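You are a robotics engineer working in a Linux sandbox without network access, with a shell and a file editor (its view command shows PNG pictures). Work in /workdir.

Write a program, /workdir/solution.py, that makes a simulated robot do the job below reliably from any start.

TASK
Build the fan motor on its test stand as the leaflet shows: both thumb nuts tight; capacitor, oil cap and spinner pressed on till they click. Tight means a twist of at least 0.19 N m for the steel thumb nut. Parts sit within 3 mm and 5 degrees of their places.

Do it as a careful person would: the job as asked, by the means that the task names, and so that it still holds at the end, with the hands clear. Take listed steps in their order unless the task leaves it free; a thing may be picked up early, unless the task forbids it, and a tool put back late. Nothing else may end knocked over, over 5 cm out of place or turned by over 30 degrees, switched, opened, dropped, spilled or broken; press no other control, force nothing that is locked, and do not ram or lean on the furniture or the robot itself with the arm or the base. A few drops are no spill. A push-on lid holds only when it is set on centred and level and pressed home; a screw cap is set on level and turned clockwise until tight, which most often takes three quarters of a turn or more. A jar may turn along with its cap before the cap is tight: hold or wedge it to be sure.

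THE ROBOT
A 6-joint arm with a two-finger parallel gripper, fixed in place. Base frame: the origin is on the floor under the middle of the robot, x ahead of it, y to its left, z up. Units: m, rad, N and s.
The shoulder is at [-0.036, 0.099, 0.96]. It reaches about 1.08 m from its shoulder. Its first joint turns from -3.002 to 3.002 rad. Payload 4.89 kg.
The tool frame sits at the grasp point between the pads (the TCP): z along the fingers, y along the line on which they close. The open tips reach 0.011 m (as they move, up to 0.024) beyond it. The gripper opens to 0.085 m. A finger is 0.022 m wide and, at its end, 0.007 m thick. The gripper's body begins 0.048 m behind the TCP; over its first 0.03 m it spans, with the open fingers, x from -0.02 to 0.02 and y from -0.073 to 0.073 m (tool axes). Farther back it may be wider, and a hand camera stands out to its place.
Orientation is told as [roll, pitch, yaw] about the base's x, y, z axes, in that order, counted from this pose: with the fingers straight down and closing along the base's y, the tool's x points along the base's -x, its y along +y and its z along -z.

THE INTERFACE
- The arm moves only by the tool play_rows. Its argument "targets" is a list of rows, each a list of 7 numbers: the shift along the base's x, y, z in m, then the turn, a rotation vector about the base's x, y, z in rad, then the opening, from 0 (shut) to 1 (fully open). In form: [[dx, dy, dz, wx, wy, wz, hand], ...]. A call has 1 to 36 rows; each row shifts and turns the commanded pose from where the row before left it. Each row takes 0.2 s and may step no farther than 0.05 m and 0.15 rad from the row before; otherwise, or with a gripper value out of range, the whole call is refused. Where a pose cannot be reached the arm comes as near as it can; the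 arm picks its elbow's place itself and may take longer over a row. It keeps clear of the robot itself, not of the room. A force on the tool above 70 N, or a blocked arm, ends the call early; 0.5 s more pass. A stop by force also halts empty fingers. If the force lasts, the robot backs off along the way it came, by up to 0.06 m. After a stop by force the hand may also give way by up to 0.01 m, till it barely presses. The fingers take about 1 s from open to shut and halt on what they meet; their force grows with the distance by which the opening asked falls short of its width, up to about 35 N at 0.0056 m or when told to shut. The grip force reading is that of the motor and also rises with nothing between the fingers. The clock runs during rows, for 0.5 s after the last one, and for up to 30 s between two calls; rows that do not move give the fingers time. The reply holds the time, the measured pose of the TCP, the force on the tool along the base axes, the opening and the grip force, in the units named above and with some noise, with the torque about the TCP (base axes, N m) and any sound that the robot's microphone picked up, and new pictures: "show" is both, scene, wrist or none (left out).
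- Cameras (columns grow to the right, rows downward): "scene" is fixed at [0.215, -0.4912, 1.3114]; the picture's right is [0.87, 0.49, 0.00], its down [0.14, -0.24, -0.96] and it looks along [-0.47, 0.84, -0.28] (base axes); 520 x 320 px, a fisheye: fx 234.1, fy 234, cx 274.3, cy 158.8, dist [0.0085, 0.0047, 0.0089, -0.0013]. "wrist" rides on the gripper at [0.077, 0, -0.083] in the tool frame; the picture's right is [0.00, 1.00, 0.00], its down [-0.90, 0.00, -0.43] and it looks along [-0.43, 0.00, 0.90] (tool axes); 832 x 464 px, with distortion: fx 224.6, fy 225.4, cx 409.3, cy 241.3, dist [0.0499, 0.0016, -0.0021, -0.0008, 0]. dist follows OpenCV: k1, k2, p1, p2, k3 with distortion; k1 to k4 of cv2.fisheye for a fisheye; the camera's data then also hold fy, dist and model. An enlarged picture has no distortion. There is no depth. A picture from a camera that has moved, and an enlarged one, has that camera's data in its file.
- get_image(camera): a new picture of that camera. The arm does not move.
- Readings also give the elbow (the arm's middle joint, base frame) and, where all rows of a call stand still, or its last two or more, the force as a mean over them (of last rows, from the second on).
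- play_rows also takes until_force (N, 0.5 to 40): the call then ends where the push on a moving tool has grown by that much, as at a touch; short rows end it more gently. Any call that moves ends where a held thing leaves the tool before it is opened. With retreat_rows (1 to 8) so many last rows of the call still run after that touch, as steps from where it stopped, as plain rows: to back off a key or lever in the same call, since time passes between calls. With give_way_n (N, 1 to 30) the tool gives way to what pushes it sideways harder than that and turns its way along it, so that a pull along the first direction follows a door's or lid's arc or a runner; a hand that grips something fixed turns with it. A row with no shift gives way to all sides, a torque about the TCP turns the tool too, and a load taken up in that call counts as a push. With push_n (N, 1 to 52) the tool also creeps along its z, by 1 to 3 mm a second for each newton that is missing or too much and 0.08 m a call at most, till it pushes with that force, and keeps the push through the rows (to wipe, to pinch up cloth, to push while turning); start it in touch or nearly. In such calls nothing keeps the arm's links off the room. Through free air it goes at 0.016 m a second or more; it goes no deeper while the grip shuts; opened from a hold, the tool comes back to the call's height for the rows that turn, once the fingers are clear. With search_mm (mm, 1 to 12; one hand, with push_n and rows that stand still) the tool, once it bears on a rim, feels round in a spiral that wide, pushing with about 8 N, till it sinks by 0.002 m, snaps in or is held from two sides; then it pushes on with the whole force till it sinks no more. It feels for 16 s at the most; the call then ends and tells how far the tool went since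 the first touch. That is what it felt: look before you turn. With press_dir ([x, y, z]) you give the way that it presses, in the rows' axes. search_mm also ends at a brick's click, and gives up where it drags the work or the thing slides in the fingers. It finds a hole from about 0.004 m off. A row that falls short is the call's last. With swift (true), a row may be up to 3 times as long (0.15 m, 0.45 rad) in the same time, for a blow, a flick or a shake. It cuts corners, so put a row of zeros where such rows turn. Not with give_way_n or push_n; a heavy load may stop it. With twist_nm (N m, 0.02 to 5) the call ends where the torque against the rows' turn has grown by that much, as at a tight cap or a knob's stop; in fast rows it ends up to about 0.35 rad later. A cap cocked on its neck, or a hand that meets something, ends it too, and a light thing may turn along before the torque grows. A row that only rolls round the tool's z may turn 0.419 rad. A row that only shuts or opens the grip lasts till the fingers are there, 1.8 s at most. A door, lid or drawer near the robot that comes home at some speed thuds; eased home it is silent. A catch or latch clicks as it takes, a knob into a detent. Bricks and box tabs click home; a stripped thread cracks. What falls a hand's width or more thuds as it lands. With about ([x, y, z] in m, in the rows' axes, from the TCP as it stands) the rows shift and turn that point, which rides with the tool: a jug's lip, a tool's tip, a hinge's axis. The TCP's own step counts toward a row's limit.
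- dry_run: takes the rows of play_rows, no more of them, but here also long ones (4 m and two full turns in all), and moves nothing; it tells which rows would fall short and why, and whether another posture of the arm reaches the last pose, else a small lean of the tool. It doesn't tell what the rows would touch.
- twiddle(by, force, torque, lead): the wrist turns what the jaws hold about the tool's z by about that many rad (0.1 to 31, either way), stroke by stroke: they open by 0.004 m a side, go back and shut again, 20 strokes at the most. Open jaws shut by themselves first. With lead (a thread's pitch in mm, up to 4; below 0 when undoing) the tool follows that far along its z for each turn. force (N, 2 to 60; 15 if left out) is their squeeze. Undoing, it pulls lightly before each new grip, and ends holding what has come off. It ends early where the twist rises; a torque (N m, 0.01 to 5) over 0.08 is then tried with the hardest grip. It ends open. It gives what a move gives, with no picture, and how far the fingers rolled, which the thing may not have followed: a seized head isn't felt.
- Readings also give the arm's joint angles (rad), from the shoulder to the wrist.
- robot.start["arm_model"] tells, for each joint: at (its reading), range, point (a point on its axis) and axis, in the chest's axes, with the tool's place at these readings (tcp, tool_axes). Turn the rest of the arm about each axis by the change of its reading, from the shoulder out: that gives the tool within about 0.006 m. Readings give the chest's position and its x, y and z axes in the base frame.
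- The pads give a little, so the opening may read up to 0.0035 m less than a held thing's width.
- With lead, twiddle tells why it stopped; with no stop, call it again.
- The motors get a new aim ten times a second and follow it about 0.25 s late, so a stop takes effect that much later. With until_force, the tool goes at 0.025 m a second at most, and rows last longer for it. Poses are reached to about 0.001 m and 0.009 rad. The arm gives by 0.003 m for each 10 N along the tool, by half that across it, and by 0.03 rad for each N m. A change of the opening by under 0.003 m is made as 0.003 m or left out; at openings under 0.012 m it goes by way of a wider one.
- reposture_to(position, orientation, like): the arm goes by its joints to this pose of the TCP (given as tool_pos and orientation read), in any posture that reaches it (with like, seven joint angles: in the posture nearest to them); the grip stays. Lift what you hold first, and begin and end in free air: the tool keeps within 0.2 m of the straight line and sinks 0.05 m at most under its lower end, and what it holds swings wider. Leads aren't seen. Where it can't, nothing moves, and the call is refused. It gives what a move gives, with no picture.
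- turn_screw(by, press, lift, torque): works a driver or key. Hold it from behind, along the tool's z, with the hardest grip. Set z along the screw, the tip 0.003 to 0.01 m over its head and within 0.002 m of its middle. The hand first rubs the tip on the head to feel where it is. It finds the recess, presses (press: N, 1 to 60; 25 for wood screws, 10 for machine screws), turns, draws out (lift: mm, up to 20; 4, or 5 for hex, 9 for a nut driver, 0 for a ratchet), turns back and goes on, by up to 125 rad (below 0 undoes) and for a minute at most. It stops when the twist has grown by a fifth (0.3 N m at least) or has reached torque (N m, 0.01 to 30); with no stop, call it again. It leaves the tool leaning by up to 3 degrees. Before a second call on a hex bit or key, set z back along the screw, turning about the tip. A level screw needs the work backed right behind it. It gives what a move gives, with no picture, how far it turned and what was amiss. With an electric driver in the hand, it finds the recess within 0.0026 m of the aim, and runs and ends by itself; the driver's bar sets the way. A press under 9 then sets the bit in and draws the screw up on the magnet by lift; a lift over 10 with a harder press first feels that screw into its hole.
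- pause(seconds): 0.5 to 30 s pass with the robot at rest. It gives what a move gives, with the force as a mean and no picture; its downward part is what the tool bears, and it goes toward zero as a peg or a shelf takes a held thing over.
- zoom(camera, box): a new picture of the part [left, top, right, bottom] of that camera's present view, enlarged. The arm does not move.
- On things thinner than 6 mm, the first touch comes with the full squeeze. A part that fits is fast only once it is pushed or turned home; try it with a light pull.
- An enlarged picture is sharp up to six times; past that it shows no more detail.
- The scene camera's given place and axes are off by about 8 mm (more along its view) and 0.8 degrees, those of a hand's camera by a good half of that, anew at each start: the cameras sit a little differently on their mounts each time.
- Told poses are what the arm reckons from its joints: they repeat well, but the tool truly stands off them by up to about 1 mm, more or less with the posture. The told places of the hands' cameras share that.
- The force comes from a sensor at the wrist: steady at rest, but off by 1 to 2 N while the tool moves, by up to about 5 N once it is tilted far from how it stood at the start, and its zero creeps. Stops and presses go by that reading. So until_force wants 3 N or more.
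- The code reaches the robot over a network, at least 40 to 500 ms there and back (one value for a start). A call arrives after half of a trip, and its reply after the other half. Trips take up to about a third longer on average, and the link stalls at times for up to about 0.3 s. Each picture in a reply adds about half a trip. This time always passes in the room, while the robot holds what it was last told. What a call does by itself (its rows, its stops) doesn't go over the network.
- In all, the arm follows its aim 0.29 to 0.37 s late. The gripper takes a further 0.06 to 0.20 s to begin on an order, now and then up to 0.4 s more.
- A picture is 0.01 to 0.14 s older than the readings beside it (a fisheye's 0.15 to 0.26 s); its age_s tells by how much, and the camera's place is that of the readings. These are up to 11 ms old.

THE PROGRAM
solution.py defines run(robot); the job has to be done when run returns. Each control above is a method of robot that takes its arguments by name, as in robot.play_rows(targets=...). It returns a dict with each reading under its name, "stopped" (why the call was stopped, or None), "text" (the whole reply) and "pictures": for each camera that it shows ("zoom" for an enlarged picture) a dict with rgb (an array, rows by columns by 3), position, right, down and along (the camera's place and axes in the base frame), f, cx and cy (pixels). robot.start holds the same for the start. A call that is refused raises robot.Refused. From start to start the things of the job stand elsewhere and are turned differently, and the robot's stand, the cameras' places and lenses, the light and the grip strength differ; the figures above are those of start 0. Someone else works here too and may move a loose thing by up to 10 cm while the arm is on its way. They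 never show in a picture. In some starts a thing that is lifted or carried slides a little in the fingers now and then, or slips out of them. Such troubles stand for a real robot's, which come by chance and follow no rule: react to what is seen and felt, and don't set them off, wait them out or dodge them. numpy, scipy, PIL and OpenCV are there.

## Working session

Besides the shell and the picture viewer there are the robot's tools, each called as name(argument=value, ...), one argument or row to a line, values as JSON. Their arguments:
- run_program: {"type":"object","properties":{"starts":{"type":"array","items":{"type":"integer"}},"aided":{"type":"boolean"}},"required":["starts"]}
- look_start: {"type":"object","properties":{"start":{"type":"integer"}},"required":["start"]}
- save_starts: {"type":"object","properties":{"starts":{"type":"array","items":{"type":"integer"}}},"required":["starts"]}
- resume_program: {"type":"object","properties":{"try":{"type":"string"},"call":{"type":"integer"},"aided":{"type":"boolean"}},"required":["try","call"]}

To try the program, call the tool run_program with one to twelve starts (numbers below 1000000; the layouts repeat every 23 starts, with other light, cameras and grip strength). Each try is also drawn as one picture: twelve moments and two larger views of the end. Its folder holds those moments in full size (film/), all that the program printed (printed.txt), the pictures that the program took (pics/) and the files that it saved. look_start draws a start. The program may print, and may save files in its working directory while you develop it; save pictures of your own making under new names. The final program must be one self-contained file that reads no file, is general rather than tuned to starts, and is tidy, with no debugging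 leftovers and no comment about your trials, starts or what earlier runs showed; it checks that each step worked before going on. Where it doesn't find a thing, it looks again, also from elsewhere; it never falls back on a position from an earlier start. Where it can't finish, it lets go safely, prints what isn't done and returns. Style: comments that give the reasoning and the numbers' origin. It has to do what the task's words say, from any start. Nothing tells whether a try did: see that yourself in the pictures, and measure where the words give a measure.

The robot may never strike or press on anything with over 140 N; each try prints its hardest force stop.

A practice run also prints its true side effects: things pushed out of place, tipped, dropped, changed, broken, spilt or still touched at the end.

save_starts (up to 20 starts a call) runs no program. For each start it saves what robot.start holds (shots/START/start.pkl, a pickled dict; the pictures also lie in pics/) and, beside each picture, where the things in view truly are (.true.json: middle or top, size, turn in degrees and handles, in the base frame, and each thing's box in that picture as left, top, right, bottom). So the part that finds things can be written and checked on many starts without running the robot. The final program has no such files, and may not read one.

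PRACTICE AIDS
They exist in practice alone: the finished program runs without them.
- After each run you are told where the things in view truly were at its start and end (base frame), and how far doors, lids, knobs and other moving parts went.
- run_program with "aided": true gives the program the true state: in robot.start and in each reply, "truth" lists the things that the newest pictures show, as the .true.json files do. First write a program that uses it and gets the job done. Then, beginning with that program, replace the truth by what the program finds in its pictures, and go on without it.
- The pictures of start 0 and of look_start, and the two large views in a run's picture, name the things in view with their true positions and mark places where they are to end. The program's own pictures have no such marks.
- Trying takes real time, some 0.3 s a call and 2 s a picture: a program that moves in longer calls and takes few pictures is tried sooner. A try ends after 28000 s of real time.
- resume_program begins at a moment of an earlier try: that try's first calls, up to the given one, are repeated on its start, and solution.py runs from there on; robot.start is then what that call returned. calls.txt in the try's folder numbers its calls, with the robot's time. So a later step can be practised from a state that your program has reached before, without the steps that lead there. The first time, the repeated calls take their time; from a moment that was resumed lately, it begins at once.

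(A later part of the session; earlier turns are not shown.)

```bash
cd /workdir && cat src/80_workplace.py src/70_steps.py
```

```text
# -------------------------------------------------------------- the workplace

def aimed(axes, point, distance, pitch, side=0.0):
    """The tool pose with these axes whose camera sees a point so far off, and so far from the
    tool's z toward the fingers and sideways."""
    return pose(axes, point - axes @ (distance * unit([-np.tan(pitch), np.tan(side), 1]) + CAMERA[:3, 3]))


class Workplace:
    """What is where on the bench, as the hand camera shows it, and the ways over it."""

    def __init__(self, robot):
        self.robot, self.arm = robot, Arm(robot)
        self.kin = self.arm.kin
        self.lens = robot.start["pictures"]["wrist"]
        self.mount_error, self.biases = np.eye(4), []
        # A first guess for a bench of the usual height; the calibration measures it.
        self.bench = self.kin.base[2] - 0.2
        self.things = []
        self.cast = self.ground = self.stand = self.mapped = None

    def others(self, thing):
        return [other for other in self.things if other is not thing]

    def loose(self, kind=None):
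        return [t for t in self.things if not (t.fitted or t.kind.fixed) and kind in (None, t.kind)]

    def terrain(self, without=None):
        state = [thing.pose.tobytes() for thing in self.others(without)]
        if self.mapped is None or self.mapped[0] != state:
            self.mapped = state, Terrain(self.kin, self.ground, self.others(without))
        return self.mapped[1]

    def route(self, goal, load=(), without=None):
        """Three legs to a pose: up, across and down, as low as hand and load can go. A part that
        slips from the fingers then has no long fall."""
        def column(T, top):
            rises = np.linspace(0, top - T[2, 3], int((top - T[2, 3]) / 0.025) + 2)
            return self.kin.drawn_in(pose(p=np.outer(rises, UP)) @ T, min(0.006, self.kin.solve(T)[1]))

        terrain, here = self.terrain(without), self.arm.tool
        lots = [(np.vstack([ANY_HAND.lots[2][0], ANY_HAND.fingers.cover(10 * MM), *load]), 2)]
        for top in max(here[2, 3], goal[2, 3]) + np.arange(0, 0.3, 0.015):
            up, down = column(here, top), column(goal, top)[::-1]
            across = np.vstack([up[-1:], self.kin.between(up[-1], down[0], 0.015, 0.06)])
            if (terrain.room(shift(z=-0.006) @ across, lots) == 4).all():
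                break
        return [leg[1:] if np.ptp(leg, axis=0).max() > 0.1 * MM else [] for leg in (up, [up[-1], down[0]], down)]

    def travel(self, goal, opening=FULL_OPENING):
        """Takes the empty hand to a pose in free air. The fingers move once they are clear."""
        arm = self.arm
        for _ in range(3):
            up, across, down = self.route(goal)
            if arm.follow(*up):
                if opening != arm.opening:
                    arm.grip(opening)
                if arm.follow(*across) and arm.follow(*down):
                    return
        raise Mishap("the arm stopped on its way: " + arm.reading["stopped"])

    def snap(self, point, radius):
        """An enlarged picture of a ball."""
        lens, size = self.lens, np.array(self.lens["rgb"].shape[1::-1])
        due = self.arm.tool @ CAMERA
        q = at(inv(due), point)
        flat = q[:2] / q[2]
        middle = flat * (1 + lens["dist"][0] * flat @ flat) * lens["f"] + (lens["cx"], lens["cy"])
        half = size * np.clip(lens["f"] * radius / q[2] / size[1], 1 / 12, 0.48)
        middle = np.clip(middle, half, size - half)
        reply = self.robot.zoom(camera="wrist", box=[float(v) for v in (*(middle - half), *(middle + half))])
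        picture, gap = reply["pictures"]["zoom"], round(self.arm.width / MM)
        # The camera's told pose is the steadier one, but it stands off the tool's by about 1 mm
        # and 2 mrad in the base frame. The mean over all pictures takes that out.
        told = told_pose(picture)
        self.biases.append([(told - due)[:3, 3], rotvec((told @ inv(due))[:3, :3])])
        offset, skew = np.mean(self.biases, 0)
        told = pose(turn(-skew) @ told[:3, :3], told[:3, 3] - offset)
        return View(picture, told, self.mount_error, [(hand_of(gap, gap).fingers, told @ inv(CAMERA))])

    def look(self, point, radius, distance, count=2, target=None):
        """Views of a ball from as different sides as reach, room and clear sight allow."""
        azimuth = self.kin.azimuth(point)
        poses = np.array([aimed(tool_axes(azimuth + yaw * DEG, lean * DEG, azimuth), point, distance + more,
                                pitch * DEG, side * DEG)
                          for yaw in (-70, -35, 0, 35, 70) for lean in (0, 15, 30) for more in (0, 0.07)
                          for pitch in (-4, 11) for side in (-28, 0, 28)])
        sights = (poses @ CAMERA)[:, :3, 3] - point
        cost = self.terrain().rate(shift(z=-0.015) @ poses, ANY_HAND.lots, 0.03)
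        cost += 15 * np.linalg.norm(sights, axis=1) + np.linalg.norm(poses[:, :3, 3] - self.arm.tool[:3, 3], axis=1)
        if target is not None:
            # Only what stands well beside the target counts as being in the way.
            lines = point + unit(sights)[:, None] * np.arange(0.015, 0.2, 0.003)[:, None]
            terrain = self.terrain(target)
            cost += 0.4 * np.minimum((terrain.limits[1][terrain.index(lines)] > lines[..., 2]).sum(1), 8)
        if not np.isfinite(cost).any():
            raise Mishap("the camera cannot be brought to look there")
        spread = 7 * np.minimum(angle(sights[:, None], sights), 45 * DEG)
        chosen = list(np.unravel_index((cost[:, None] + cost - spread).argmin(), spread.shape))
        while len(chosen) < count:
            chosen.append((cost - 2 * spread[chosen].min(0)).argmin())
        views = []
        while chosen:
            chosen.sort(key=lambda k: -np.linalg.norm(poses[k] - self.arm.tool))
            self.travel(poses[chosen.pop()])
            views.append(self.snap(point, radius))
        return views

    def spot(self, radius, azimuth):
        return self.kin.base * [1, 1, 0] + radius * heading(azimuth) + self.bench * UP

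    def overlook(self, T, point, radius):
        """A view from a pose that is higher than anything on the bench."""
        if self.ground:
            self.travel(self.kin.drawn_in(T))
        else:
            self.arm.follow(self.kin.drawn_in(T))
        return self.snap(point, radius)

    def face_stand(self):
        """The azimuth of the stand, from wide views to either side of where the arm starts."""
        first, best = self.kin.azimuth(self.arm.tool[:3, 3]), (0, None)
        for azimuth in first + np.array([0, -35, 35, -70, 70]) * DEG:
            T = pose(tool_axes(azimuth, 10 * DEG), self.spot(0.56, azimuth) + 0.39 * UP)
            view = self.overlook(T, at(T @ CAMERA, UP), 0.92)
            best = max(best, spot_stand(view, self.bench, self.kin.base), key=lambda found: found[0])
            if best[0] > 0.45:
                break
        if best[0] < 0.2:
            raise Mishap("the test stand is nowhere to be seen")
        return self.kin.azimuth(best[1])

    def sweep(self, azimuth, span=35 * DEG, outward=0.0):
        """Views along three arcs, which cover all of the bench that the arm reaches."""
        views = []
        for radius, lean, pitch, distance, count, way in (
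                (0.6, 0, 3, 0.37, 5, 1), (0.745, 4, 7, 0.38, 6, -1), (0.89, 17, 10, 0.41, 7, 1)):
            for a in azimuth + way * np.linspace(-span, span, count):
                point = self.spot(radius + outward, a)
                T = aimed(tool_axes(a, lean * DEG), point, distance, pitch * DEG)
                views.append(self.overlook(T, point, 0.42 * distance))
        return views

    def calibration_views(self, point, azimuth):
        """Views of one place with the hand turned and leant every way."""
        poses = [aimed(tool_axes(azimuth + yaw * DEG, lean * DEG, azimuth + toward * DEG),
                       point, 0.33 if lean > 0 else 0.31, 5 * DEG) for yaw, lean, toward in (
            (100, 0, 0), (55, 35, 55), (0, -15, 0), (0, 35, 0), (-55, 35, -55), (-100, 0, 0))]
        return [self.overlook(T, point, 0.135) for T in poses]

    def survey(self):
        """Calibrates the camera and finds stand, boards and kit; if need be, anew from other places."""
        for aside in np.array([0, 6, -6]) * DEG:
            with suppress(Mishap):
                azimuth = self.face_stand() + aside
                views = self.sweep(azimuth) + self.calibration_views(self.spot(0.71, azimuth), azimuth)
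                cast = rough_cast([view.rgb for view in views])
                mount_error, bench = calibrate(views, [Paint(v.rgb, cast)["bench"] for v in views], self.bench)
                self.stand = Search(views, bench, cast).slab(STAND)
                if self.stand:
                    break
        else:
            raise Trouble("the test stand was not found")
        self.mount_error, self.bench, self.cast = mount_error, bench, cast_by_stand(views, self.stand.pose)
        search = Search(views, self.bench, self.cast, [self.stand])
        search.complete([(board, 1) for board in BOARDS])
        search.complete(KIT)
        self.things, self.ground = search.known, Ground(self.kin, search, self.stand.centre)

    def take_stock(self):
        """Looks closer at doubtful parts, and for missing ones: the hand must keep clear of them
        long before their turn. What is not found now is sought again then."""
        for thing in self.loose():
            if thing.support < thing.kind.clear and not self.confirm(thing):
                self.things.remove(thing)
            elif thing.doubtful:
                self.challenge(thing, max(thing.support, 0.8 * thing.kind.clear))
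        for kind, count in KIT:
            for _ in range(count - len(self.loose(kind))):
                with suppress(Trouble, Mishap):
                    self.seek(kind)

    def quest(self, views, kind, thing=None, stray=0.17):
        return Quest(views, self.cast, self.terrain(thing), self.others(thing), kind, stray)

    def seek(self, kind, near=None):
        """Looks for a part that is not where it was: round about, then over all the bench.
        A doubtful find counts only if there is no better."""
        azimuth, finds = self.kin.azimuth(self.stand.centre), []
        for views_of, stray in ((lambda: self.look(near * [1, 1, 0] + self.bench * UP, 0.17, 0.34, 4), 0.3),
                                (lambda: self.sweep(azimuth), 0.25),
                                (lambda: self.sweep(azimuth, 48 * DEG, -0.04), 0.5))[near is None:]:
            for thing in self.quest(views_of(), kind, stray=stray).candidates():
                self.things.append(thing)
                if self.confirm(thing):
                    if not thing.doubtful:
                        return thing
                    finds.append(thing)
                self.things.remove(thing)
        if not finds:
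            raise Trouble(f"no {kind.name} was found")
        self.things.append(max(finds, key=lambda thing: thing.support))
        return self.things[-1]

    def challenge(self, thing, support):
        """Looks elsewhere for the part that a doubtful thing is taken for. A find with more than
        some support takes its place. Returns the one that stays."""
        with suppress(Trouble, Mishap):
            rival = self.seek(thing.kind, thing.centre)
            thing, loser = (rival, thing) if rival.support > support else (thing, rival)
            self.things.remove(loser)
        return thing

    def confirm(self, thing):
        """Measures a loose part from close by; tells whether it is seen there."""
        kind, shape = thing.kind, thing.kind.shape
        try:
            views = self.look(at(thing.pose, shape.middle), shape.radius + 0.022, 0.19 + shape.radius / 2,
                              3 if kind.vague > 5 * DEG else 2, thing)
        except Mishap:
            return False
        search = self.quest(views, kind, thing)
        found = search.recognise(kind, thing.centre, [], [thing.pose])
        if found is None or found.support < kind.clear:
            found = search.recognise(kind, thing.centre, np.vstack(kind.tilts), [thing.pose])
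        if found:
            thing.pose, thing.support = found.pose, found.support
        return found is not None

    def track(self, thing):
        """A loose part as it lies now, wherever it has got to."""
        if thing in self.things and self.confirm(thing):
            return self.challenge(thing, 0.8 * thing.support) if thing.missed and thing.doubtful else thing
        self.things = self.others(thing)
        return self.seek(thing.kind, thing.centre)

    def fit_stand(self, views):
        T, support = fit_edges(STAND.shape, self.stand.pose, views, 3 * MM, FLAT,
                               screens(self.stand.centre, 0.1, self.others(self.stand)))
        # The fan's blades are no screens, yet they hide some two fifths of the stand's edges.
        under_fan = any(t.kind is FAN and np.linalg.norm((t.centre - T[:3, 3])[:2]) < 0.05 for t in self.things)
        return T, support / (0.6 if under_fan else 1)

    def move_stand(self, T):
        """The stand is not fixed to the bench; all that is fitted goes with it."""
        for thing in self.things:
            if thing.fitted:
                thing.pose = T @ inv(self.stand.pose) @ thing.pose
        self.stand.pose = T

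    def inspect(self, height=0.0):
        """Views of the motor about a height; they tell anew where the stand is, and the end of the shaft."""
        for _ in range(3):
            views = self.look(at(self.stand.pose, np.clip(height, 0.06, 0.095) * UP), 0.1, 0.25)
            T, support = self.fit_stand(views)
            if support > 0.7 * STAND.clear:
                break
            found = Search(self.look(self.stand.centre, 0.21, 0.42, 4), self.bench, self.cast).slab(STAND)
            self.move_stand((found or self.stand).pose)
        else:
            raise Trouble("the test stand cannot be made out")
        self.move_stand(T)
        for rotor in (t for t in self.things if t.fitted and t.kind is ROTOR):
            rotor.pose = self.fit_rotor(views, rotor).pose
        return views

    def fit_rotor(self, views, rotor):
        """Until the upper bearing is in, the rotor leans in the lower one by up to 4 degrees."""
        pivot = at(self.stand.pose @ ROTOR_STEP.place, 0.01 * UP)
        hiding, fits = screens(pivot, 0.1, self.others(rotor)), []
        for lean in (0 * UP, *(2.4 * DEG * heading(np.arange(6) * np.pi / 3))):
            T = pose(turn(lean), pivot) @ shift(z=-0.01)
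            play = play_of(ROTOR.shape, T, pivot, np.diag([0.4, 0.4, 2]) * MM, 3 * DEG * np.eye(3)[:2])
            fits.append(Thing(ROTOR, *fit_edges(ROTOR.shape, T, views, 3 * MM, play, hiding)))
        return max(fits, key=lambda fit: fit.support)


# ---------------------------------------------------------------- the leaflet

class Step:
    """A part and its place on the stand, in mm.

    z: the height of its foot when it is home. entry: the same when it first meets stud, shaft
    or seat. guide: the kind of part that centres it at home. slides: it may be let go this far
    above home, where the hand would meet something, and slides the rest. turns: the last
    stretch, which it is screwed down.
    """

    def __init__(self, kind, z, entry, x=0, y=0, on_shaft=False, guide=None, slides=0, clicks=False, turns=0):
        self.kind, self.on_shaft, self.guide, self.clicks = kind, on_shaft, guide, clicks
        self.place = shift(x * MM, y * MM, z * MM)
        self.rise, self.slides, self.turns = (entry - z) * MM, slides * MM, turns * MM

    def goals(self, stand):
        """Where the part may be let go, with the costs."""
        above = np.linspace(0, self.slides, int(np.ceil(self.slides / (4 * MM))) + 1)
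        return [(stand @ self.place @ shift(z=self.turns + z) @ likenesses(self.kind), (z > 0) + 60 * z)
                for z in above]


ROTOR_STEP = Step(ROTOR, 29.5, 57.5, guide=FELT)
STEPS = (
    Step(CAPACITOR, 13.5, 23.5, *SOCKET, clicks=True),
    *(Step(MOUNT, 13.5, 104, x, slides=16) for x in STUDS),
    Step(REAR, 27.5, 104),
    Step(BEARING, 33.2, 39.5, guide=REAR),
    Step(FELT, 39.5, 47.2, guide=BEARING, slides=2.5),
    Step(STATOR, 45, 97),
    ROTOR_STEP,
    Step(SPACER, 72.5, 150, on_shaft=True, slides=12),
    Step(FRONT, 69.5, 135, on_shaft=True),
    *(Step(NUT, 91, 104, x, turns=5.3) for x in STUDS),
    Step(BEARING, 91, 150, on_shaft=True, guide=FRONT),
    Step(FELT, 97, 150, on_shaft=True, guide=BEARING, slides=2.5),
    Step(CAP, 90.3, 150, on_shaft=True, guide=FELT, clicks=True),
    Step(FAN, 111.2, 150, on_shaft=True, guide=ROTOR),
    Step(SPINNER, 141, 150, on_shaft=True, guide=ROTOR, clicks=True))
```

```bash
cd /workdir && cat src/90_build.py
```

```text
# ------------------------------------------------------------------- building

DOWN = [0.0, 0.0, -1.0]
TIGHT = 0.21    # N m: the 0.19 asked for, and the noise of the wrist's sensor


class Builder:
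    """Fits the parts, one step at a time."""

    def __init__(self, robot):
        self.work = Workplace(robot)
        self.arm, self.carrier = self.work.arm, Carrier(self.work)

    def feel(self, rest):
        """Rubs the part round a spiral with a push of 4 N, till it sinks or is held from the side;
        tells whether it did. rest is the force that the wrist reads in free air."""
        arm, start = self.arm, self.arm.tool[:3, 3]
        # Steps and turns are 0.5 mm apart, the play of the closest fits, out to 3 mm.
        sweep = np.sqrt(4 * np.pi * np.arange(111))
        steps = np.diff(0.5 * MM * sweep[:, None] / (2 * np.pi) * heading(sweep), axis=0)
        for lot in np.split(steps, 22):
            # The robot's push goes by the wrist's reading, from which it takes off the part's weight.
            arm.play([arm.row(step) for step in lot], push_n=float(4 + max(rest[2], -0.5)), press_dir=DOWN)
            self.carrier.check()
            if start[2] - arm.tool[2, 3] > 1.2 * MM or np.linalg.norm((arm.force - rest)[:2]) > 5:
                return True
        return False

    def sink(self, goal, height, rest):
        """Lowers the part to a height above its goal, feeling for the way where it meets a rim.
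        Tells whether it got there."""
        def left():
            return (self.carrier.part - goal)[2, 3] - height

        arm, searches = self.arm, 0
        while left() > 2.5 * MM:
            before = left()
            aside = (arm.force - rest) * [1, 1, 0]
            if np.linalg.norm(aside) > 2.5:
                arm.play([arm.row(aside / STIFFNESS)])
            arm.lower(before + 1 * MM, 3.5)
            self.carrier.check()
            if before - left() < 1 * MM:
                searches += 1
                if searches > 4 or not self.feel(rest):
                    return False
        return True

    def beside(self, kind, home):
        """How far beside a place the top of the uppermost fitted part of a kind was seen:
        the play of all the fits below it adds up to a millimetre and more."""
        tops = [at(thing.pose, kind.shape.height * UP) for thing in self.work.things
                if thing.fitted and thing.kind is kind]
        return (max(tops, key=lambda top: top[2]) - home[:3, 3]) * [1, 1, 0] if tops else np.zeros(3)

    def insert(self, step, goal):
        """Threads the part on and lets go of it."""
        arm, work, carrier = self.arm, self.work, self.carrier
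        home = work.stand.pose @ step.place
        entry = step.rise - (goal - home)[2, 3]
        above = pose(p=self.beside(ROTOR if step.on_shaft else step.guide, home) + entry * UP) @ goal
        goal = pose(p=self.beside(step.guide, home)) @ goal
        if not carrier.bring(shift(z=0.012) @ above):
            raise Mishap(f"{step.kind.name}: it cannot be made out between the fingers")
        carrier.thing.pose = carrier.part
        T, support = work.fit_stand([work.snap(at(work.stand.pose, 0.03 * UP), 0.11)])
        if support < 0.35 * STAND.clear or np.linalg.norm((T - work.stand.pose)[:3, 3]) > 2 * MM:
            carrier.put_away()
            work.inspect()
            raise Mishap("the test stand is not where it was")
        # The joints stick by up to 0.5 mm; the second approach takes out what the first leaves.
        for clearance in (0.008, 0.004):
            carrier.carry([shift(z=clearance) @ above @ inv(carrier.held)], 0.002, until_force=4)
        # A catch begins to resist up to 3 mm above home.
        rest, floor = arm.force, 3 * MM * step.clicks
        if not self.sink(goal, max(entry - 0.012, floor), rest) and (carrier.part - above)[2, 3] > -3 * MM:
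            arm.nudge(0.012 * UP)
            raise Mishap(f"{step.kind.name}: it does not go on")
        if np.linalg.norm((goal - above)[:2, 3]) > 0.4 * MM:
            # Once it is over the end of the shaft, the part draws the shaft upright.
            arm.nudge((goal - carrier.part)[:3, 3] * [1, 1, 0])
        if self.sink(goal, floor, rest):
            if step.clicks:
                self.push_home((carrier.part - goal)[2, 3], (12, 30))
            else:
                arm.lower(max((carrier.part - goal)[2, 3] + 1 * MM, 0.5 * MM), 3.5)
        carrier.let_go()

    def push_home(self, depth, forces):
        """Pushes down ever harder until something clicks."""
        arm, clicks, floor = self.arm, self.arm.clicks, self.arm.tool[2, 3] - depth
        for force in forces:
            if arm.clicks == clicks:
                arm.lower(max(arm.tool[2, 3] - floor, 0) + force / STIFFNESS + 2 * MM, force)

    def press(self, thing, height, forces):
        """Presses a part down by a height with the finger tips, 12 mm apart: astride stud or shaft."""
        arm, work = self.arm, self.work
        # A leaning hand presses with the lower edge of its tips, 11 mm from their middle.
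        tips = [pose(turn([0, np.pi + lean, 0])) @ shift(11 * MM * np.sign(lean), 0, -tip_reach(0))
                for lean in np.arange(-40, 41, 10) * DEG]
        tops = thing.pose @ spin(np.arange(24) * 15 * DEG) @ shift(z=thing.kind.shape.height)
        poses = (tops[:, None] @ np.array(tips)).reshape(-1, 4, 4)
        # Room is judged with the fingers a little wider, as they need no margin toward the shaft.
        cost = work.terrain(thing).rate(shift(z=-height) @ poses, hand_of(16, 16).lots, height + 0.02)
        if np.isfinite(cost).any():
            work.travel(shift(z=0.01) @ poses[cost.argmin()], 12 * MM)
            arm.lower(0.012, 3.5)
            self.push_home(height, forces)
            arm.nudge(0.02 * UP)

    def stroke(self, nut, home):
        """The tool poses of the best clockwise stroke that shaft, stack and reach leave room for.

        The nut's rim has twelve flats and closing pads turn it to the nearest, so a stroke is
        a whole number of flats, in four rows each.
        """
        grasps, costs = (v[:480] for v in NUT_GRIP.grasps)
        poses = home @ spin(-np.arange(48) * 7.5 * DEG)[:, None] @ grasps
        rates = self.work.terrain(nut).rate(poses, NUT_GRIP.hand.lots, 0.02) + costs
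        strokes = []
        for count in (5, 9, 13, 17):
            worst = np.max([np.roll(rates, -k, 0) for k in range(count)], 0) + 40 / count
            first, k = np.unravel_index(worst.argmin(), worst.shape)
            strokes.append((worst[first, k], np.roll(poses[:, k], -first, 0)[:count]))
        cost, poses = min(strokes, key=lambda stroke: stroke[0])
        if not np.isfinite(cost):
            raise Trouble("there is no room to turn the thumb nut")
        return poses

    def screw(self, nut, step, height):
        """Runs a nut down from a height; tells whether it has twice borne the twist asked for.

        The wrist's zero shifts by 0.1 N m as a leaning hand swings round, so the twist is read at
        rest: as what the torque falls by when the fingers open at the end of a stroke.
        """
        arm, home = self.arm, self.work.stand.pose @ step.place
        poses, stiff, proofs = self.stroke(nut, home), 0, 0
        self.work.travel(shift(z=0.025) @ poses[0], NUT_GRIP.opening)
        arm.follow(poses[0], step=0.004, until_force=6)
        # The thread's pitch is 1 mm; three turns more leave room for strokes that slip.
        for _ in range(int((height / MM + 3) * 48 / (len(poses) - 1))):
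            free = arm.force
            arm.grip(NUT_GRIP.shut)
            pull = arm.force - free
            if abs(arm.width - NUT_GRIP.width) > 3 * MM:
                break
            # On a tight nut the pads slip over the rim's corners, which limits the twist. It peaks
            # once for each flat, so from then on the strokes end at changing places.
            stroke = poses[:len(poses) - stiff % 4]
            went = arm.play(arm.rows(stroke[1:], stroke[0]))
            loaded = arm.load(home[:3, 3])
            arm.grip(NUT_GRIP.opening)
            force, torque = loaded - arm.load(home[:3, 3])
            if torque[2] >= TIGHT:
                proofs += 1
                print(f"the {nut.kind.name} bears a twist of {torque[2]:.2f} N m")
            elif stiff or proofs or torque[2] > TIGHT / 3:
                stiff += 1
            if proofs == 2 or not went:
                break
            # The stud's pull on the shut fingers tells which way the stroke is off centre.
            poses = pose(p=0.4 * (pull + force) * [1, 1, 0] / STIFFNESS) @ poses
            arm.play(arm.rows(poses[len(stroke) - 2::-1], stroke[-1]) + [arm.row()])
        arm.grip(NUT_GRIP.opening)
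        arm.nudge(0.025 * UP)
        return proofs == 2

    def seat(self, thing, step):
        """Looks at the motor. Tells how far above its place a part sits, or None if it is
        beside the place, askew or not to be seen."""
        kind, work = thing.kind, self.work
        views = work.inspect(step.place[2, 3])
        homes = work.stand.pose @ step.place @ (spin(np.arange(24) * 15 * DEG) if kind is FAN else likenesses(kind))
        home = min(homes, key=lambda T: angle(T[:3, 0], thing.pose[:3, 0]))
        hiding = screens(home[:3, 3], 0.06, work.others(thing))

        def on_axis(views):
            starts = home @ pose(p=np.outer(np.arange(0, step.turns + 4 * MM, 3 * MM), UP))
            fits = [work.fit_rotor(views, thing)] if kind is ROTOR else [Thing(kind, *fit_edges(
                kind.shape, T, views, 3 * MM, play_of(kind.shape, T, T[:3, 3], 2 * MM * np.eye(3), 2 * DEG * np.eye(3)),
                hiding)) for T in starts]
            return max(fits, key=lambda fit: fit.support)

        best = on_axis(views)
        if best.support < 0.8 * kind.clear:
            views = work.look(at(home, kind.core + step.rise / 3 * UP), kind.shape.radius + 0.015 + step.rise / 2,
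                              0.22, 3, thing)
            best, search = on_axis(views), work.quest(views, kind, thing)
            for height in np.arange(0, step.rise + 0.01, 0.01):
                rival = search.match(kind, at(home, kind.core + height * UP), [(0, 45 * DEG)], views)
                if rival and rival.support > max(best.support + 0.05, 0.7 * kind.clear):
                    best = rival
        if best.support < 0.55 * kind.clear:
            return None
        thing.pose, thing.support = best.pose, best.support
        off = inv(home) @ best.pose
        askew = max(angle(off[:3, 2], UP), np.arcsin(abs(off[1, 0])) if kind.folds == 2 else 0)
        return off[2, 3] if np.hypot(*off[:2, 3]) < 3.5 * MM and askew < 6 * DEG else None

    def finish(self, thing, step, clicks):
        """Screws or presses home a part that lies at its place, and checks it. Tells whether it
        is home; if not, it has to be taken anew. clicks is their count before the step."""
        fast = False
        for tries in range(4):
            height = self.seat(thing, step)
            fast = fast or step.clicks and self.arm.clicks > clicks
            if height is None or height > step.turns + 0.02:
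                break
            # Heights are seen to about 1 mm.
            if abs(height) < 2 * MM and (fast or not (step.turns or step.clicks)):
                return True
            if tries == 3 and abs(height) < 1.2 * MM:
                print(f"the {step.kind.name} is at its place, but nothing has shown that it is fast")
                return True
            if step.turns and tries < 3:
                fast = self.screw(thing, step, max(height, 0))
            elif step.clicks and tries < 3:
                self.press(thing, max(height, 0), (12, 30, 40))
            elif not step.kind.folds and tries == 0:
                self.press(thing, max(height, 0), (6,))
            else:
                break
        if fast:
            raise Trouble(f"the {step.kind.name} is fast, but not seen at its place")
        return False

    def in_the_way(self, thing):
        """Whether a loose part lies within 3 mm of where stator or capacitor will come down."""
        x, y, _ = apply(inv(self.work.stand.pose), thing.skin).T / MM
        return ((abs(x) < 46) & (abs(y) < 32) | (np.hypot(x - SOCKET[0], y - SOCKET[1]) < 16)).any()

    def clear_stand(self):
        """Lays aside the loose parts that would otherwise be built in."""
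        for thing in filter(self.in_the_way, self.work.loose()):
            shunned = []
            for _ in range(5):
                with suppress(Mishap):
                    self.carrier.put_away()
                    thing = self.work.track(thing)
                    terrain = self.work.terrain(thing)
                    move = self.in_the_way(thing) and best_move(
                        terrain, thing, stopovers(terrain, thing), 0.03, shunned)
                    if not move:
                        break
                    shunned.append(move.pick)
                    self.carrier.take(thing, move)
                    self.carrier.set_down(move.goal)

    def planned(self, thing, step, shunned=()):
        work = self.work
        return plan(work.terrain(thing), thing, step.goals(work.stand.pose), step.rise - step.turns + 0.008, shunned)

    def choose(self, step):
        """The loose part that is easiest to fit in a step."""
        def effort(thing):
            move, arrives = self.planned(thing, step)
            return move.cost + 10 * (not arrives) if move else np.inf

        loose = self.work.loose(step.kind) or [self.work.seek(step.kind)]
        return min(loose, key=effort) if len(loose) > 1 else loose[0]

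    def convey(self, thing, step, shunned):
        """Takes a part to its place, or to a stopover on the way. A grasp that fails is shunned."""
        move, arrives = self.planned(thing, step, shunned)
        if move is None:
            raise Trouble(f"the {step.kind.name} cannot be gripped where it lies")
        tilt, thing.relaid = thing.tilt, False
        try:
            self.carrier.take(thing, move)
            if arrives:
                self.insert(step, move.goal)
            else:
                self.carrier.set_down(move.goal)
                thing.relaid = thing.tilt > max(tilt - 20 * DEG, 50 * DEG)
        except Mishap:
            shunned.append(move.pick)
            raise

    def fit(self, step):
        """Does one step. Every round starts from what is seen, so it also mends what went wrong
        in the round before; even a part that slipped out may have fallen into its place."""
        thing, shunned, clicks = self.choose(step), [], self.arm.clicks
        for _ in range(16):
            try:
                self.carrier.put_away()
                place = at(self.work.stand.pose, step.place[:3, 3])
                if np.linalg.norm((thing.centre - place)[:2]) < 0.05 and self.finish(thing, step, clicks):
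                    thing.fitted = True
                    return
                thing = self.work.track(thing)
                self.convey(thing, step, shunned)
            except Mishap as mishap:
                print(f"{mishap}; trying again")
        raise Trouble(f"the {step.kind.name} could not be fitted")

    def withdraw(self):
        """Puts down what the hand holds and takes it well clear of the work."""
        for _ in range(3):
            with suppress(Mishap, self.arm.robot.Refused):
                self.carrier.put_away()
                azimuth = self.arm.kin.azimuth(self.work.stand.centre)
                self.work.travel(pose(tool_axes(azimuth), self.work.spot(0.55, azimuth) + 0.3 * UP))
                return


def run(robot):
    builder, done = Builder(robot), 0
    try:
        builder.work.survey()
        builder.work.take_stock()
        builder.work.inspect()
        builder.clear_stand()
        for step in STEPS:
            builder.fit(step)
            done += 1
            print(f"{step.kind.name} fitted")
    except (Trouble, Mishap, robot.Refused) as trouble:
        print(f"stopped: {trouble}. Not done: " + ", ".join(step.kind.name for step in STEPS[done:]))
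    finally:
        # Before the survey is done, the hand is empty and high above the bench.
        if builder.work.ground:
            builder.withdraw()
```

```bash
cd /workdir && cat src/85_carry.py src/50_parts.py
```

```text
# ------------------------------------------------------------------- carrying

def stillness(shape, before, after):
    """The share of a held part's edges that two (view, pose) sights show in the same place."""
    edges, found = visible_edges(before[0], shape, before[1]), []
    if len(edges[0]) < 8:
        return 0.0
    for view, T in (before, after):
        points, pixels, normals, length = outline_in(view, T, *edges)
        scale = view.scale(points)
        off, clear = nearest_edge(view, pixels, normals, int(1 * MM * scale.mean()) + 1)
        found.append((off / scale, clear))
    (first, clear), (second, still_clear) = found
    # Between the pads a part can only move up or down in the picture. An edge that has faded
    # tells little, since light and background change on the way.
    weight = clear * length * abs(normals[:, 1])
    return weight @ (still_clear * (abs(first - second) < 0.3 * MM)) / max(weight @ (0.8 * still_clear + 0.2), 1e-9)


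class Carrier:
    """Takes a part, carries it, and keeps track of how it sits between the fingers."""

    def __init__(self, work):
        self.work, self.arm = work, work.arm
        self.thing = self.move = self.sight = None
        self.held = None    # the part's pose in the tool frame, while there is one

    @property
    def part(self):
        return self.arm.tool @ self.held

    def take(self, thing, move):
        """Grips a part and lifts it."""
        work, arm, kind, grip = self.work, self.arm, thing.kind, move.grip
        grasp, thing.missed = inv(move.start) @ move.pick, True
        work.travel(pose(p=0.028 * way_out(move.pick)) @ move.start @ grasp, grip.opening)
        # A last look, since someone may have moved it meanwhile.
        view = work.snap(at(thing.pose, kind.shape.middle), kind.shape.radius + 0.012)
        play = play_of(kind.shape, move.start, thing.centre, np.diag([1, 1, 0.1]) * MM, [0.5 * DEG * UP])
        T, support = fit_edges(kind.shape, move.start, [view], 2 * MM, play,
                               screens(thing.centre, kind.shape.radius, work.others(thing)))
        if support < 0.55 * min(thing.support, kind.clear) or np.linalg.norm((T - move.start)[:3, 3]) > 2.5 * MM:
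            raise Mishap(f"the {kind.name} is not where it was")
        self.thing, self.move, self.sight = thing, move, None
        arm.follow(T @ grasp, step=0.004, until_force=6)
        if np.linalg.norm((arm.tool - T @ grasp)[:3, 3]) > 2.5 * MM:
            self.give_up("the fingers met something")
        arm.grip(grip.shut)
        if not self.holding or arm.width > grip.width + 2.5 * MM:
            self.give_up("the fingers did not close on it as they should")
        # The pads centre and square the part; along them it stays where it lay.
        self.held, thing.missed = inv(grasp), False
        self.held[[0, 2], 3] += (inv(arm.tool) @ T @ grasp)[[0, 2], 3]
        if not self.see_hold():
            self.give_up("it cannot be made out between the fingers")
        # No part weighs near 15 N; a pull as great is one that is caught.
        if not self.carry([shift(z=0.03) @ arm.tool], 0.005, until_force=15):
            self.give_up("it does not come free")

    @property
    def holding(self):
        grip = self.move.grip
        return self.arm.width > max(grip.shut + 0.5 * MM, grip.width - 5.5 * MM, grip.width / 2)

    def let_go(self):
        """Opens the fingers and draws them off the part."""
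        arm = self.arm
        if self.held is not None:
            self.thing.pose, self.held = self.part, None
        arm.grip(self.move.grip.opening)
        arm.follow(pose(p=0.02 * way_out(arm.tool)) @ arm.tool, step=0.008)

    def give_up(self, why):
        self.let_go()
        raise Mishap(f"{self.thing.kind.name}: {why}")

    def check(self):
        if not self.holding:
            self.give_up("it slipped out of the fingers")

    def carry(self, stations, step=0.03, **options):
        """Follows stations with the part; tells whether the arm went all the way."""
        went = self.arm.follow(*stations, step=step, **options)
        self.check()
        return went

    def bring(self, goal):
        """Carries the part to a pose in free air; tells whether it can be made out there."""
        load = [apply(self.held, self.thing.kind.shape.sparse)]
        target = self.arm.kin.drawn_in(goal @ inv(self.held), 0.003)
        for _ in range(3):
            if all(self.carry(leg) for leg in self.work.route(target, load, self.thing)):
                return self.see_hold()
        raise Mishap("the arm stopped on its way: " + self.arm.reading["stopped"])

    def see_hold(self):
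        """Measures how the part sits between the pads; tells whether it could be made out.

        One view tells little about depth, so the part counts as lying where the grasp put it
        unless the picture has changed or fits badly. Only then may it have slid or turned.
        """
        kind, grip = self.thing.kind, self.move.grip
        view = self.work.snap(at(self.part, kind.shape.middle), kind.shape.radius + 0.014)
        tool, squash = view.told @ inv(CAMERA), grip.squash(self.arm.width)
        start, pivot = tool @ self.held @ squash, at(tool, [0, 0, tip_reach(grip.width) - 5 * MM])
        (x, y, z), down = tool[:3, :3].T, -way_out(tool)
        if self.sight and stillness(kind.shape, self.sight, (view, start)) > 0.5:
            return True

        def fit(slide, pitch, shifts, turns):
            T = pose(turn(pitch * DEG * y), pivot + slide * MM * down) @ shift(*-pivot) @ start
            turns = np.array(turns + [2 * T[:3, 2]] * (not grip.length)) * DEG
            return fit_edges(kind.shape, T, [view], 2.5 * MM,
                             play_of(kind.shape, T, pivot, np.array([0.3 * y, *shifts]) * MM, turns))

        support = 0
        if not self.sight:
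            lay_askew = angle(self.move.start[:3, 2], UP) > 1e-3
            T, support = fit(0, 0, [0.4 * x, 0.3 * z], [(2.5 if lay_askew else 0.7) * y, 0.7 * x])
        if support < 0.5 * kind.clear:
            # A plain slide under its weight is likelier than a turn, which has to fit clearly better.
            slid = [fit(slide, 0, [0.2 * x, 2 * down], [y, x]) for slide in (0, 3, 6, 9, 13)]
            turned = [fit(slide, pitch, [x, z, 2 * down], [5 * y, 3 * x])
                      for slide in (0, 3, 6, 10) for pitch in (0, -8, 8, -18, 18)]
            T, support = max(slid + [(T, support - 0.08) for T, support in turned], key=lambda found: found[1])
        if support > 0.45 * kind.clear:
            self.held, self.sight = inv(tool) @ T @ inv(squash), (view, T)
        return support > 0.45 * kind.clear

    def set_down(self, goal):
        """Puts the part down on the bench, by touch."""
        self.bring(shift(z=0.015) @ goal)
        self.carry([shift(z=0.008) @ goal @ inv(self.held)], 0.002, until_force=4)
        self.arm.lower((self.part - goal)[2, 3] + 2 * MM, 3.5)
        self.let_go()

    def put_away(self):
        """Frees the hand of a part that it still holds: on bare bench, or else where it came from."""
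        if self.held is not None:
            terrain, self.thing.pose = self.work.terrain(self.thing), self.part
            choices = [(12, self.move.start)]
            for poses, price in stopovers(terrain, self.thing):
                tools = poses @ inv(self.held)
                cost = price + terrain.rate(tools, self.move.grip.hand.lots, 0.03) + 12 * abs(tools[:, 2, 1])
                choices.append((cost.min(), poses[cost.argmin()]))
            self.set_down(min(choices, key=lambda choice: choice[0])[1])


# ----------------------------------------------------------------- the parts
# Sizes in mm, measured on the parts themselves. Each part's origin is the middle of its foot
# as it sits in the motor, and brackets and stator have their holes on the x axis.

STUDS = (-36, 36)
SOCKET = (64, -40)


class Kind:
    """A kind of part.

    colour, patch: it shows a patch of this colour and radius (mm) around its core.
    clear: the share of its edges that shows at least when it is in plain view.
    folds: it looks the same after a turn about z by 2 pi / folds (0: by any turn).
    reversible: it may go in either way up. fixed: it stands flat on the bench.
    vague: by how many degrees the pictures may mislead about its tilt.
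    """

    def __init__(self, name, shape, colour, patch, clear, folds=0, reversible=False, fixed=False,
                 core=None, vague=2.5):
        self.name, self.shape, self.colour = name, shape, colour
        self.patch, self.clear, self.vague = patch * MM, clear, vague * DEG
        self.folds, self.reversible, self.fixed = folds, reversible, fixed
        self.core = shape.middle if core is None else core * MM * UP
        # Ranges of tilt, in lots; the likelier lots are searched first.
        if fixed:
            lots = [[(0, 0)]]
        elif folds:
            lots = [[(0, 20)], [(20, 60)], [(60, 100)]] + [[(100, 180)]] * (not reversible)
        else:
            lots = [[(0, 0), (0, 180)]]
        self.tilts = [np.array(lot) * DEG for lot in lots]

    def turns(self, least, most):
        """Rotations that cover all tilts between two angles, finely enough for a scan."""
        fine = np.clip(6 * MM / self.shape.radius, 4 * DEG, 15 * DEG)
        step = 1.8 * fine if self.folds else fine
        most = min(most, 90 * DEG) if self.reversible else most
        axes = [np.cos(tilt) * UP + np.sin(tilt) * heading(azimuth)
                for tilt in np.linspace(least, most, int(np.ceil((most - least) / step)) + 1)
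                for azimuth in np.linspace(0, 2 * np.pi, int(2 * np.pi * np.sin(tilt) / step) + 1, False)]
        tilts = swing(UP, np.array(axes) + [1e-6, 0, 0])
        yaws = np.arange(0, 2 * np.pi / self.folds, fine) if self.folds else np.zeros(1)
        return (tilts[:, None] @ spin(yaws)[:, :3, :3]).reshape(-1, 3, 3)


def ring(radius, height, bore):
    return Shape([(0, 0, radius, 0, height)], lines=[circle(bore, 0), circle(bore, height)])


def bracket(plate, posts):
    """A plate 6 thick with a bearing seat on top and a post round each hole."""
    seat = plate + 12
    return Shape([(x, 0, 7, *posts) for x in STUDS] + [(0, 0, 12, plate + 6, seat)],
                 [(octagon(88, 36), plate, plate + 6)],
                 lines=[circle(3.45, z, x) for x in STUDS for z in (0, max(posts[1], plate + 6))]
                 + [circle(8.05, seat), circle(4.7, plate)])


def blade(quarter):
    edge = np.array([(13, 5.6, 5.3), (30, 20.4, 5.7), (47, 34.4, 6.8), (59, 37.2, 7.3),
                     (69.3, 27.6, 4.7), (74.2, 15, 2.5)])
    rim = np.vstack([edge[:1], edge * [1, -1, -1], [(76, 0, 0)], edge[::-1]]) + 10.5 * UP
    return apply(spin(quarter * np.pi / 2), rim)


STAND = Kind("test stand", Shape(
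    [(x, 0, 2.9, 13, 103.5) for x in STUDS] + [(*SOCKET, 16.5, 13, 23.8)],
    [(octagon(169.6, 120), 0, 13)], lines=[circle(13.2, 23.8) + [*SOCKET, 0]]),
    "slate", 60, 0.58, folds=1, fixed=True, core=4)
# The two boards that the parts are laid out on, with their pegs, rails, posts and block.
BOARDS = (
    Kind("stator board", Shape(
        [(x, -100, 2.5, 9, 17) for x in (-90, -30, 30, 90)] + [(x, -35, 7, 9, 15) for x in (-90, -30)],
        [(octagon(240, 249.6), 0, 9)] + [(octagon(8, 50) + (x, -35), 9, 16) for x in (38, 82)]),
        "pine", 90, 0.4, folds=1, fixed=True, core=2),
    Kind("rotor board", Shape(
        [(-90, 0.5, 3, 9, 17), (40, 55.5, 2.7, 9, 19.5)],
        [(octagon(249.6, 269), 0, 9), (octagon(50, 50) + (-90, 76), 9, 30.5)],
        lines=[circle(6.5, 30.5) + (-90, 76, 0)]), "pine", 90, 0.4, folds=1, fixed=True, core=2))
CAPACITOR = Kind("capacitor", Shape(
    [(0, 0, 13, 0.6, 39.3)], lines=[circle(13, 21.6), circle(13, 32), circle(11.1, 39.9)]),
    "blue", 20, 0.62)
MOUNT = Kind("rubber mount", ring(9, 14, 3.4), "grey", 9, 0.7, reversible=True)
REAR = Kind("red bracket", bracket(0, (6, 24)), "red", 30, 0.65, folds=2, core=8)
BEARING = Kind("bearing", ring(7.8, 14, 4.1), "bronze", 8, 0.7, reversible=True)
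FELT = Kind("felt ring", ring(14, 7, 8.1), "white", 14, 0.8, reversible=True)
STATOR = Kind("stator", Shape(
    [(0, 0, 27.7, 0.5, 7), (0, 0, 27.7, 25, 31.5)], [(octagon(86, 58, 15), 7, 25)],
    lines=[circle(3.45, z, x) for x in STUDS for z in (7, 25)] + [circle(21.3, z) for z in (0.5, 31.5)]),
    "copper", 34, 0.55, folds=2, reversible=True, core=20)
ROTOR = Kind("rotor", Shape(
    [(0, 0, 3.6, 0, 19), (0, 0, 18.6, 19, 43), (0, 0, 3.8, 43, 81), (0, 0, 2.7, 81, 120)]),
    "grey", 22, 0.47, core=33)
SPACER = Kind("spacer", ring(7.1, 11, 4.2), "yellow", 8, 0.7, reversible=True)
FRONT = Kind("silver bracket", bracket(15, (0, 15)), "grey", 30, 0.62, folds=2, core=16)
NUT = Kind("thumb nut", Shape(
    [(0, 0, 7, 0, 8), (0, 0, 12.5, 8, 19)], lines=[circle(3.2, 0), circle(3.2, 19)]),
    "grey", 12, 0.68, core=13)
CAP = Kind("oil cap", Shape(
    [(0, 0, 17.15, 0, 17)], lines=[circle(4.8, 17), circle(14.5, 0)]), "grey", 17, 0.75)
FAN = Kind("fan blade", Shape(
    [(0, 0, 15, 0, 28)], lines=[circle(3, 0), circle(3, 28)], sheets=[blade(k) for k in range(4)]),
    "teal", 65, 0.62, folds=4, core=5)
SPINNER = Kind("spinner", Shape(
    [(0, 0, 11, 0, 11.5)], dome=(11, 11.5, 20.3), lines=[circle(3, 0)]), "white", 11, 0.62,
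    vague=22)

# The kit in the order of search: bold and plain things first, so that they cannot be taken for others.
KIT = ((FAN, 1), (REAR, 1), (CAPACITOR, 1), (SPACER, 1), (FELT, 2), (STATOR, 1), (FRONT, 1),
       (CAP, 1), (ROTOR, 1), (NUT, 2), (MOUNT, 2), (SPINNER, 1), (BEARING, 2))
```

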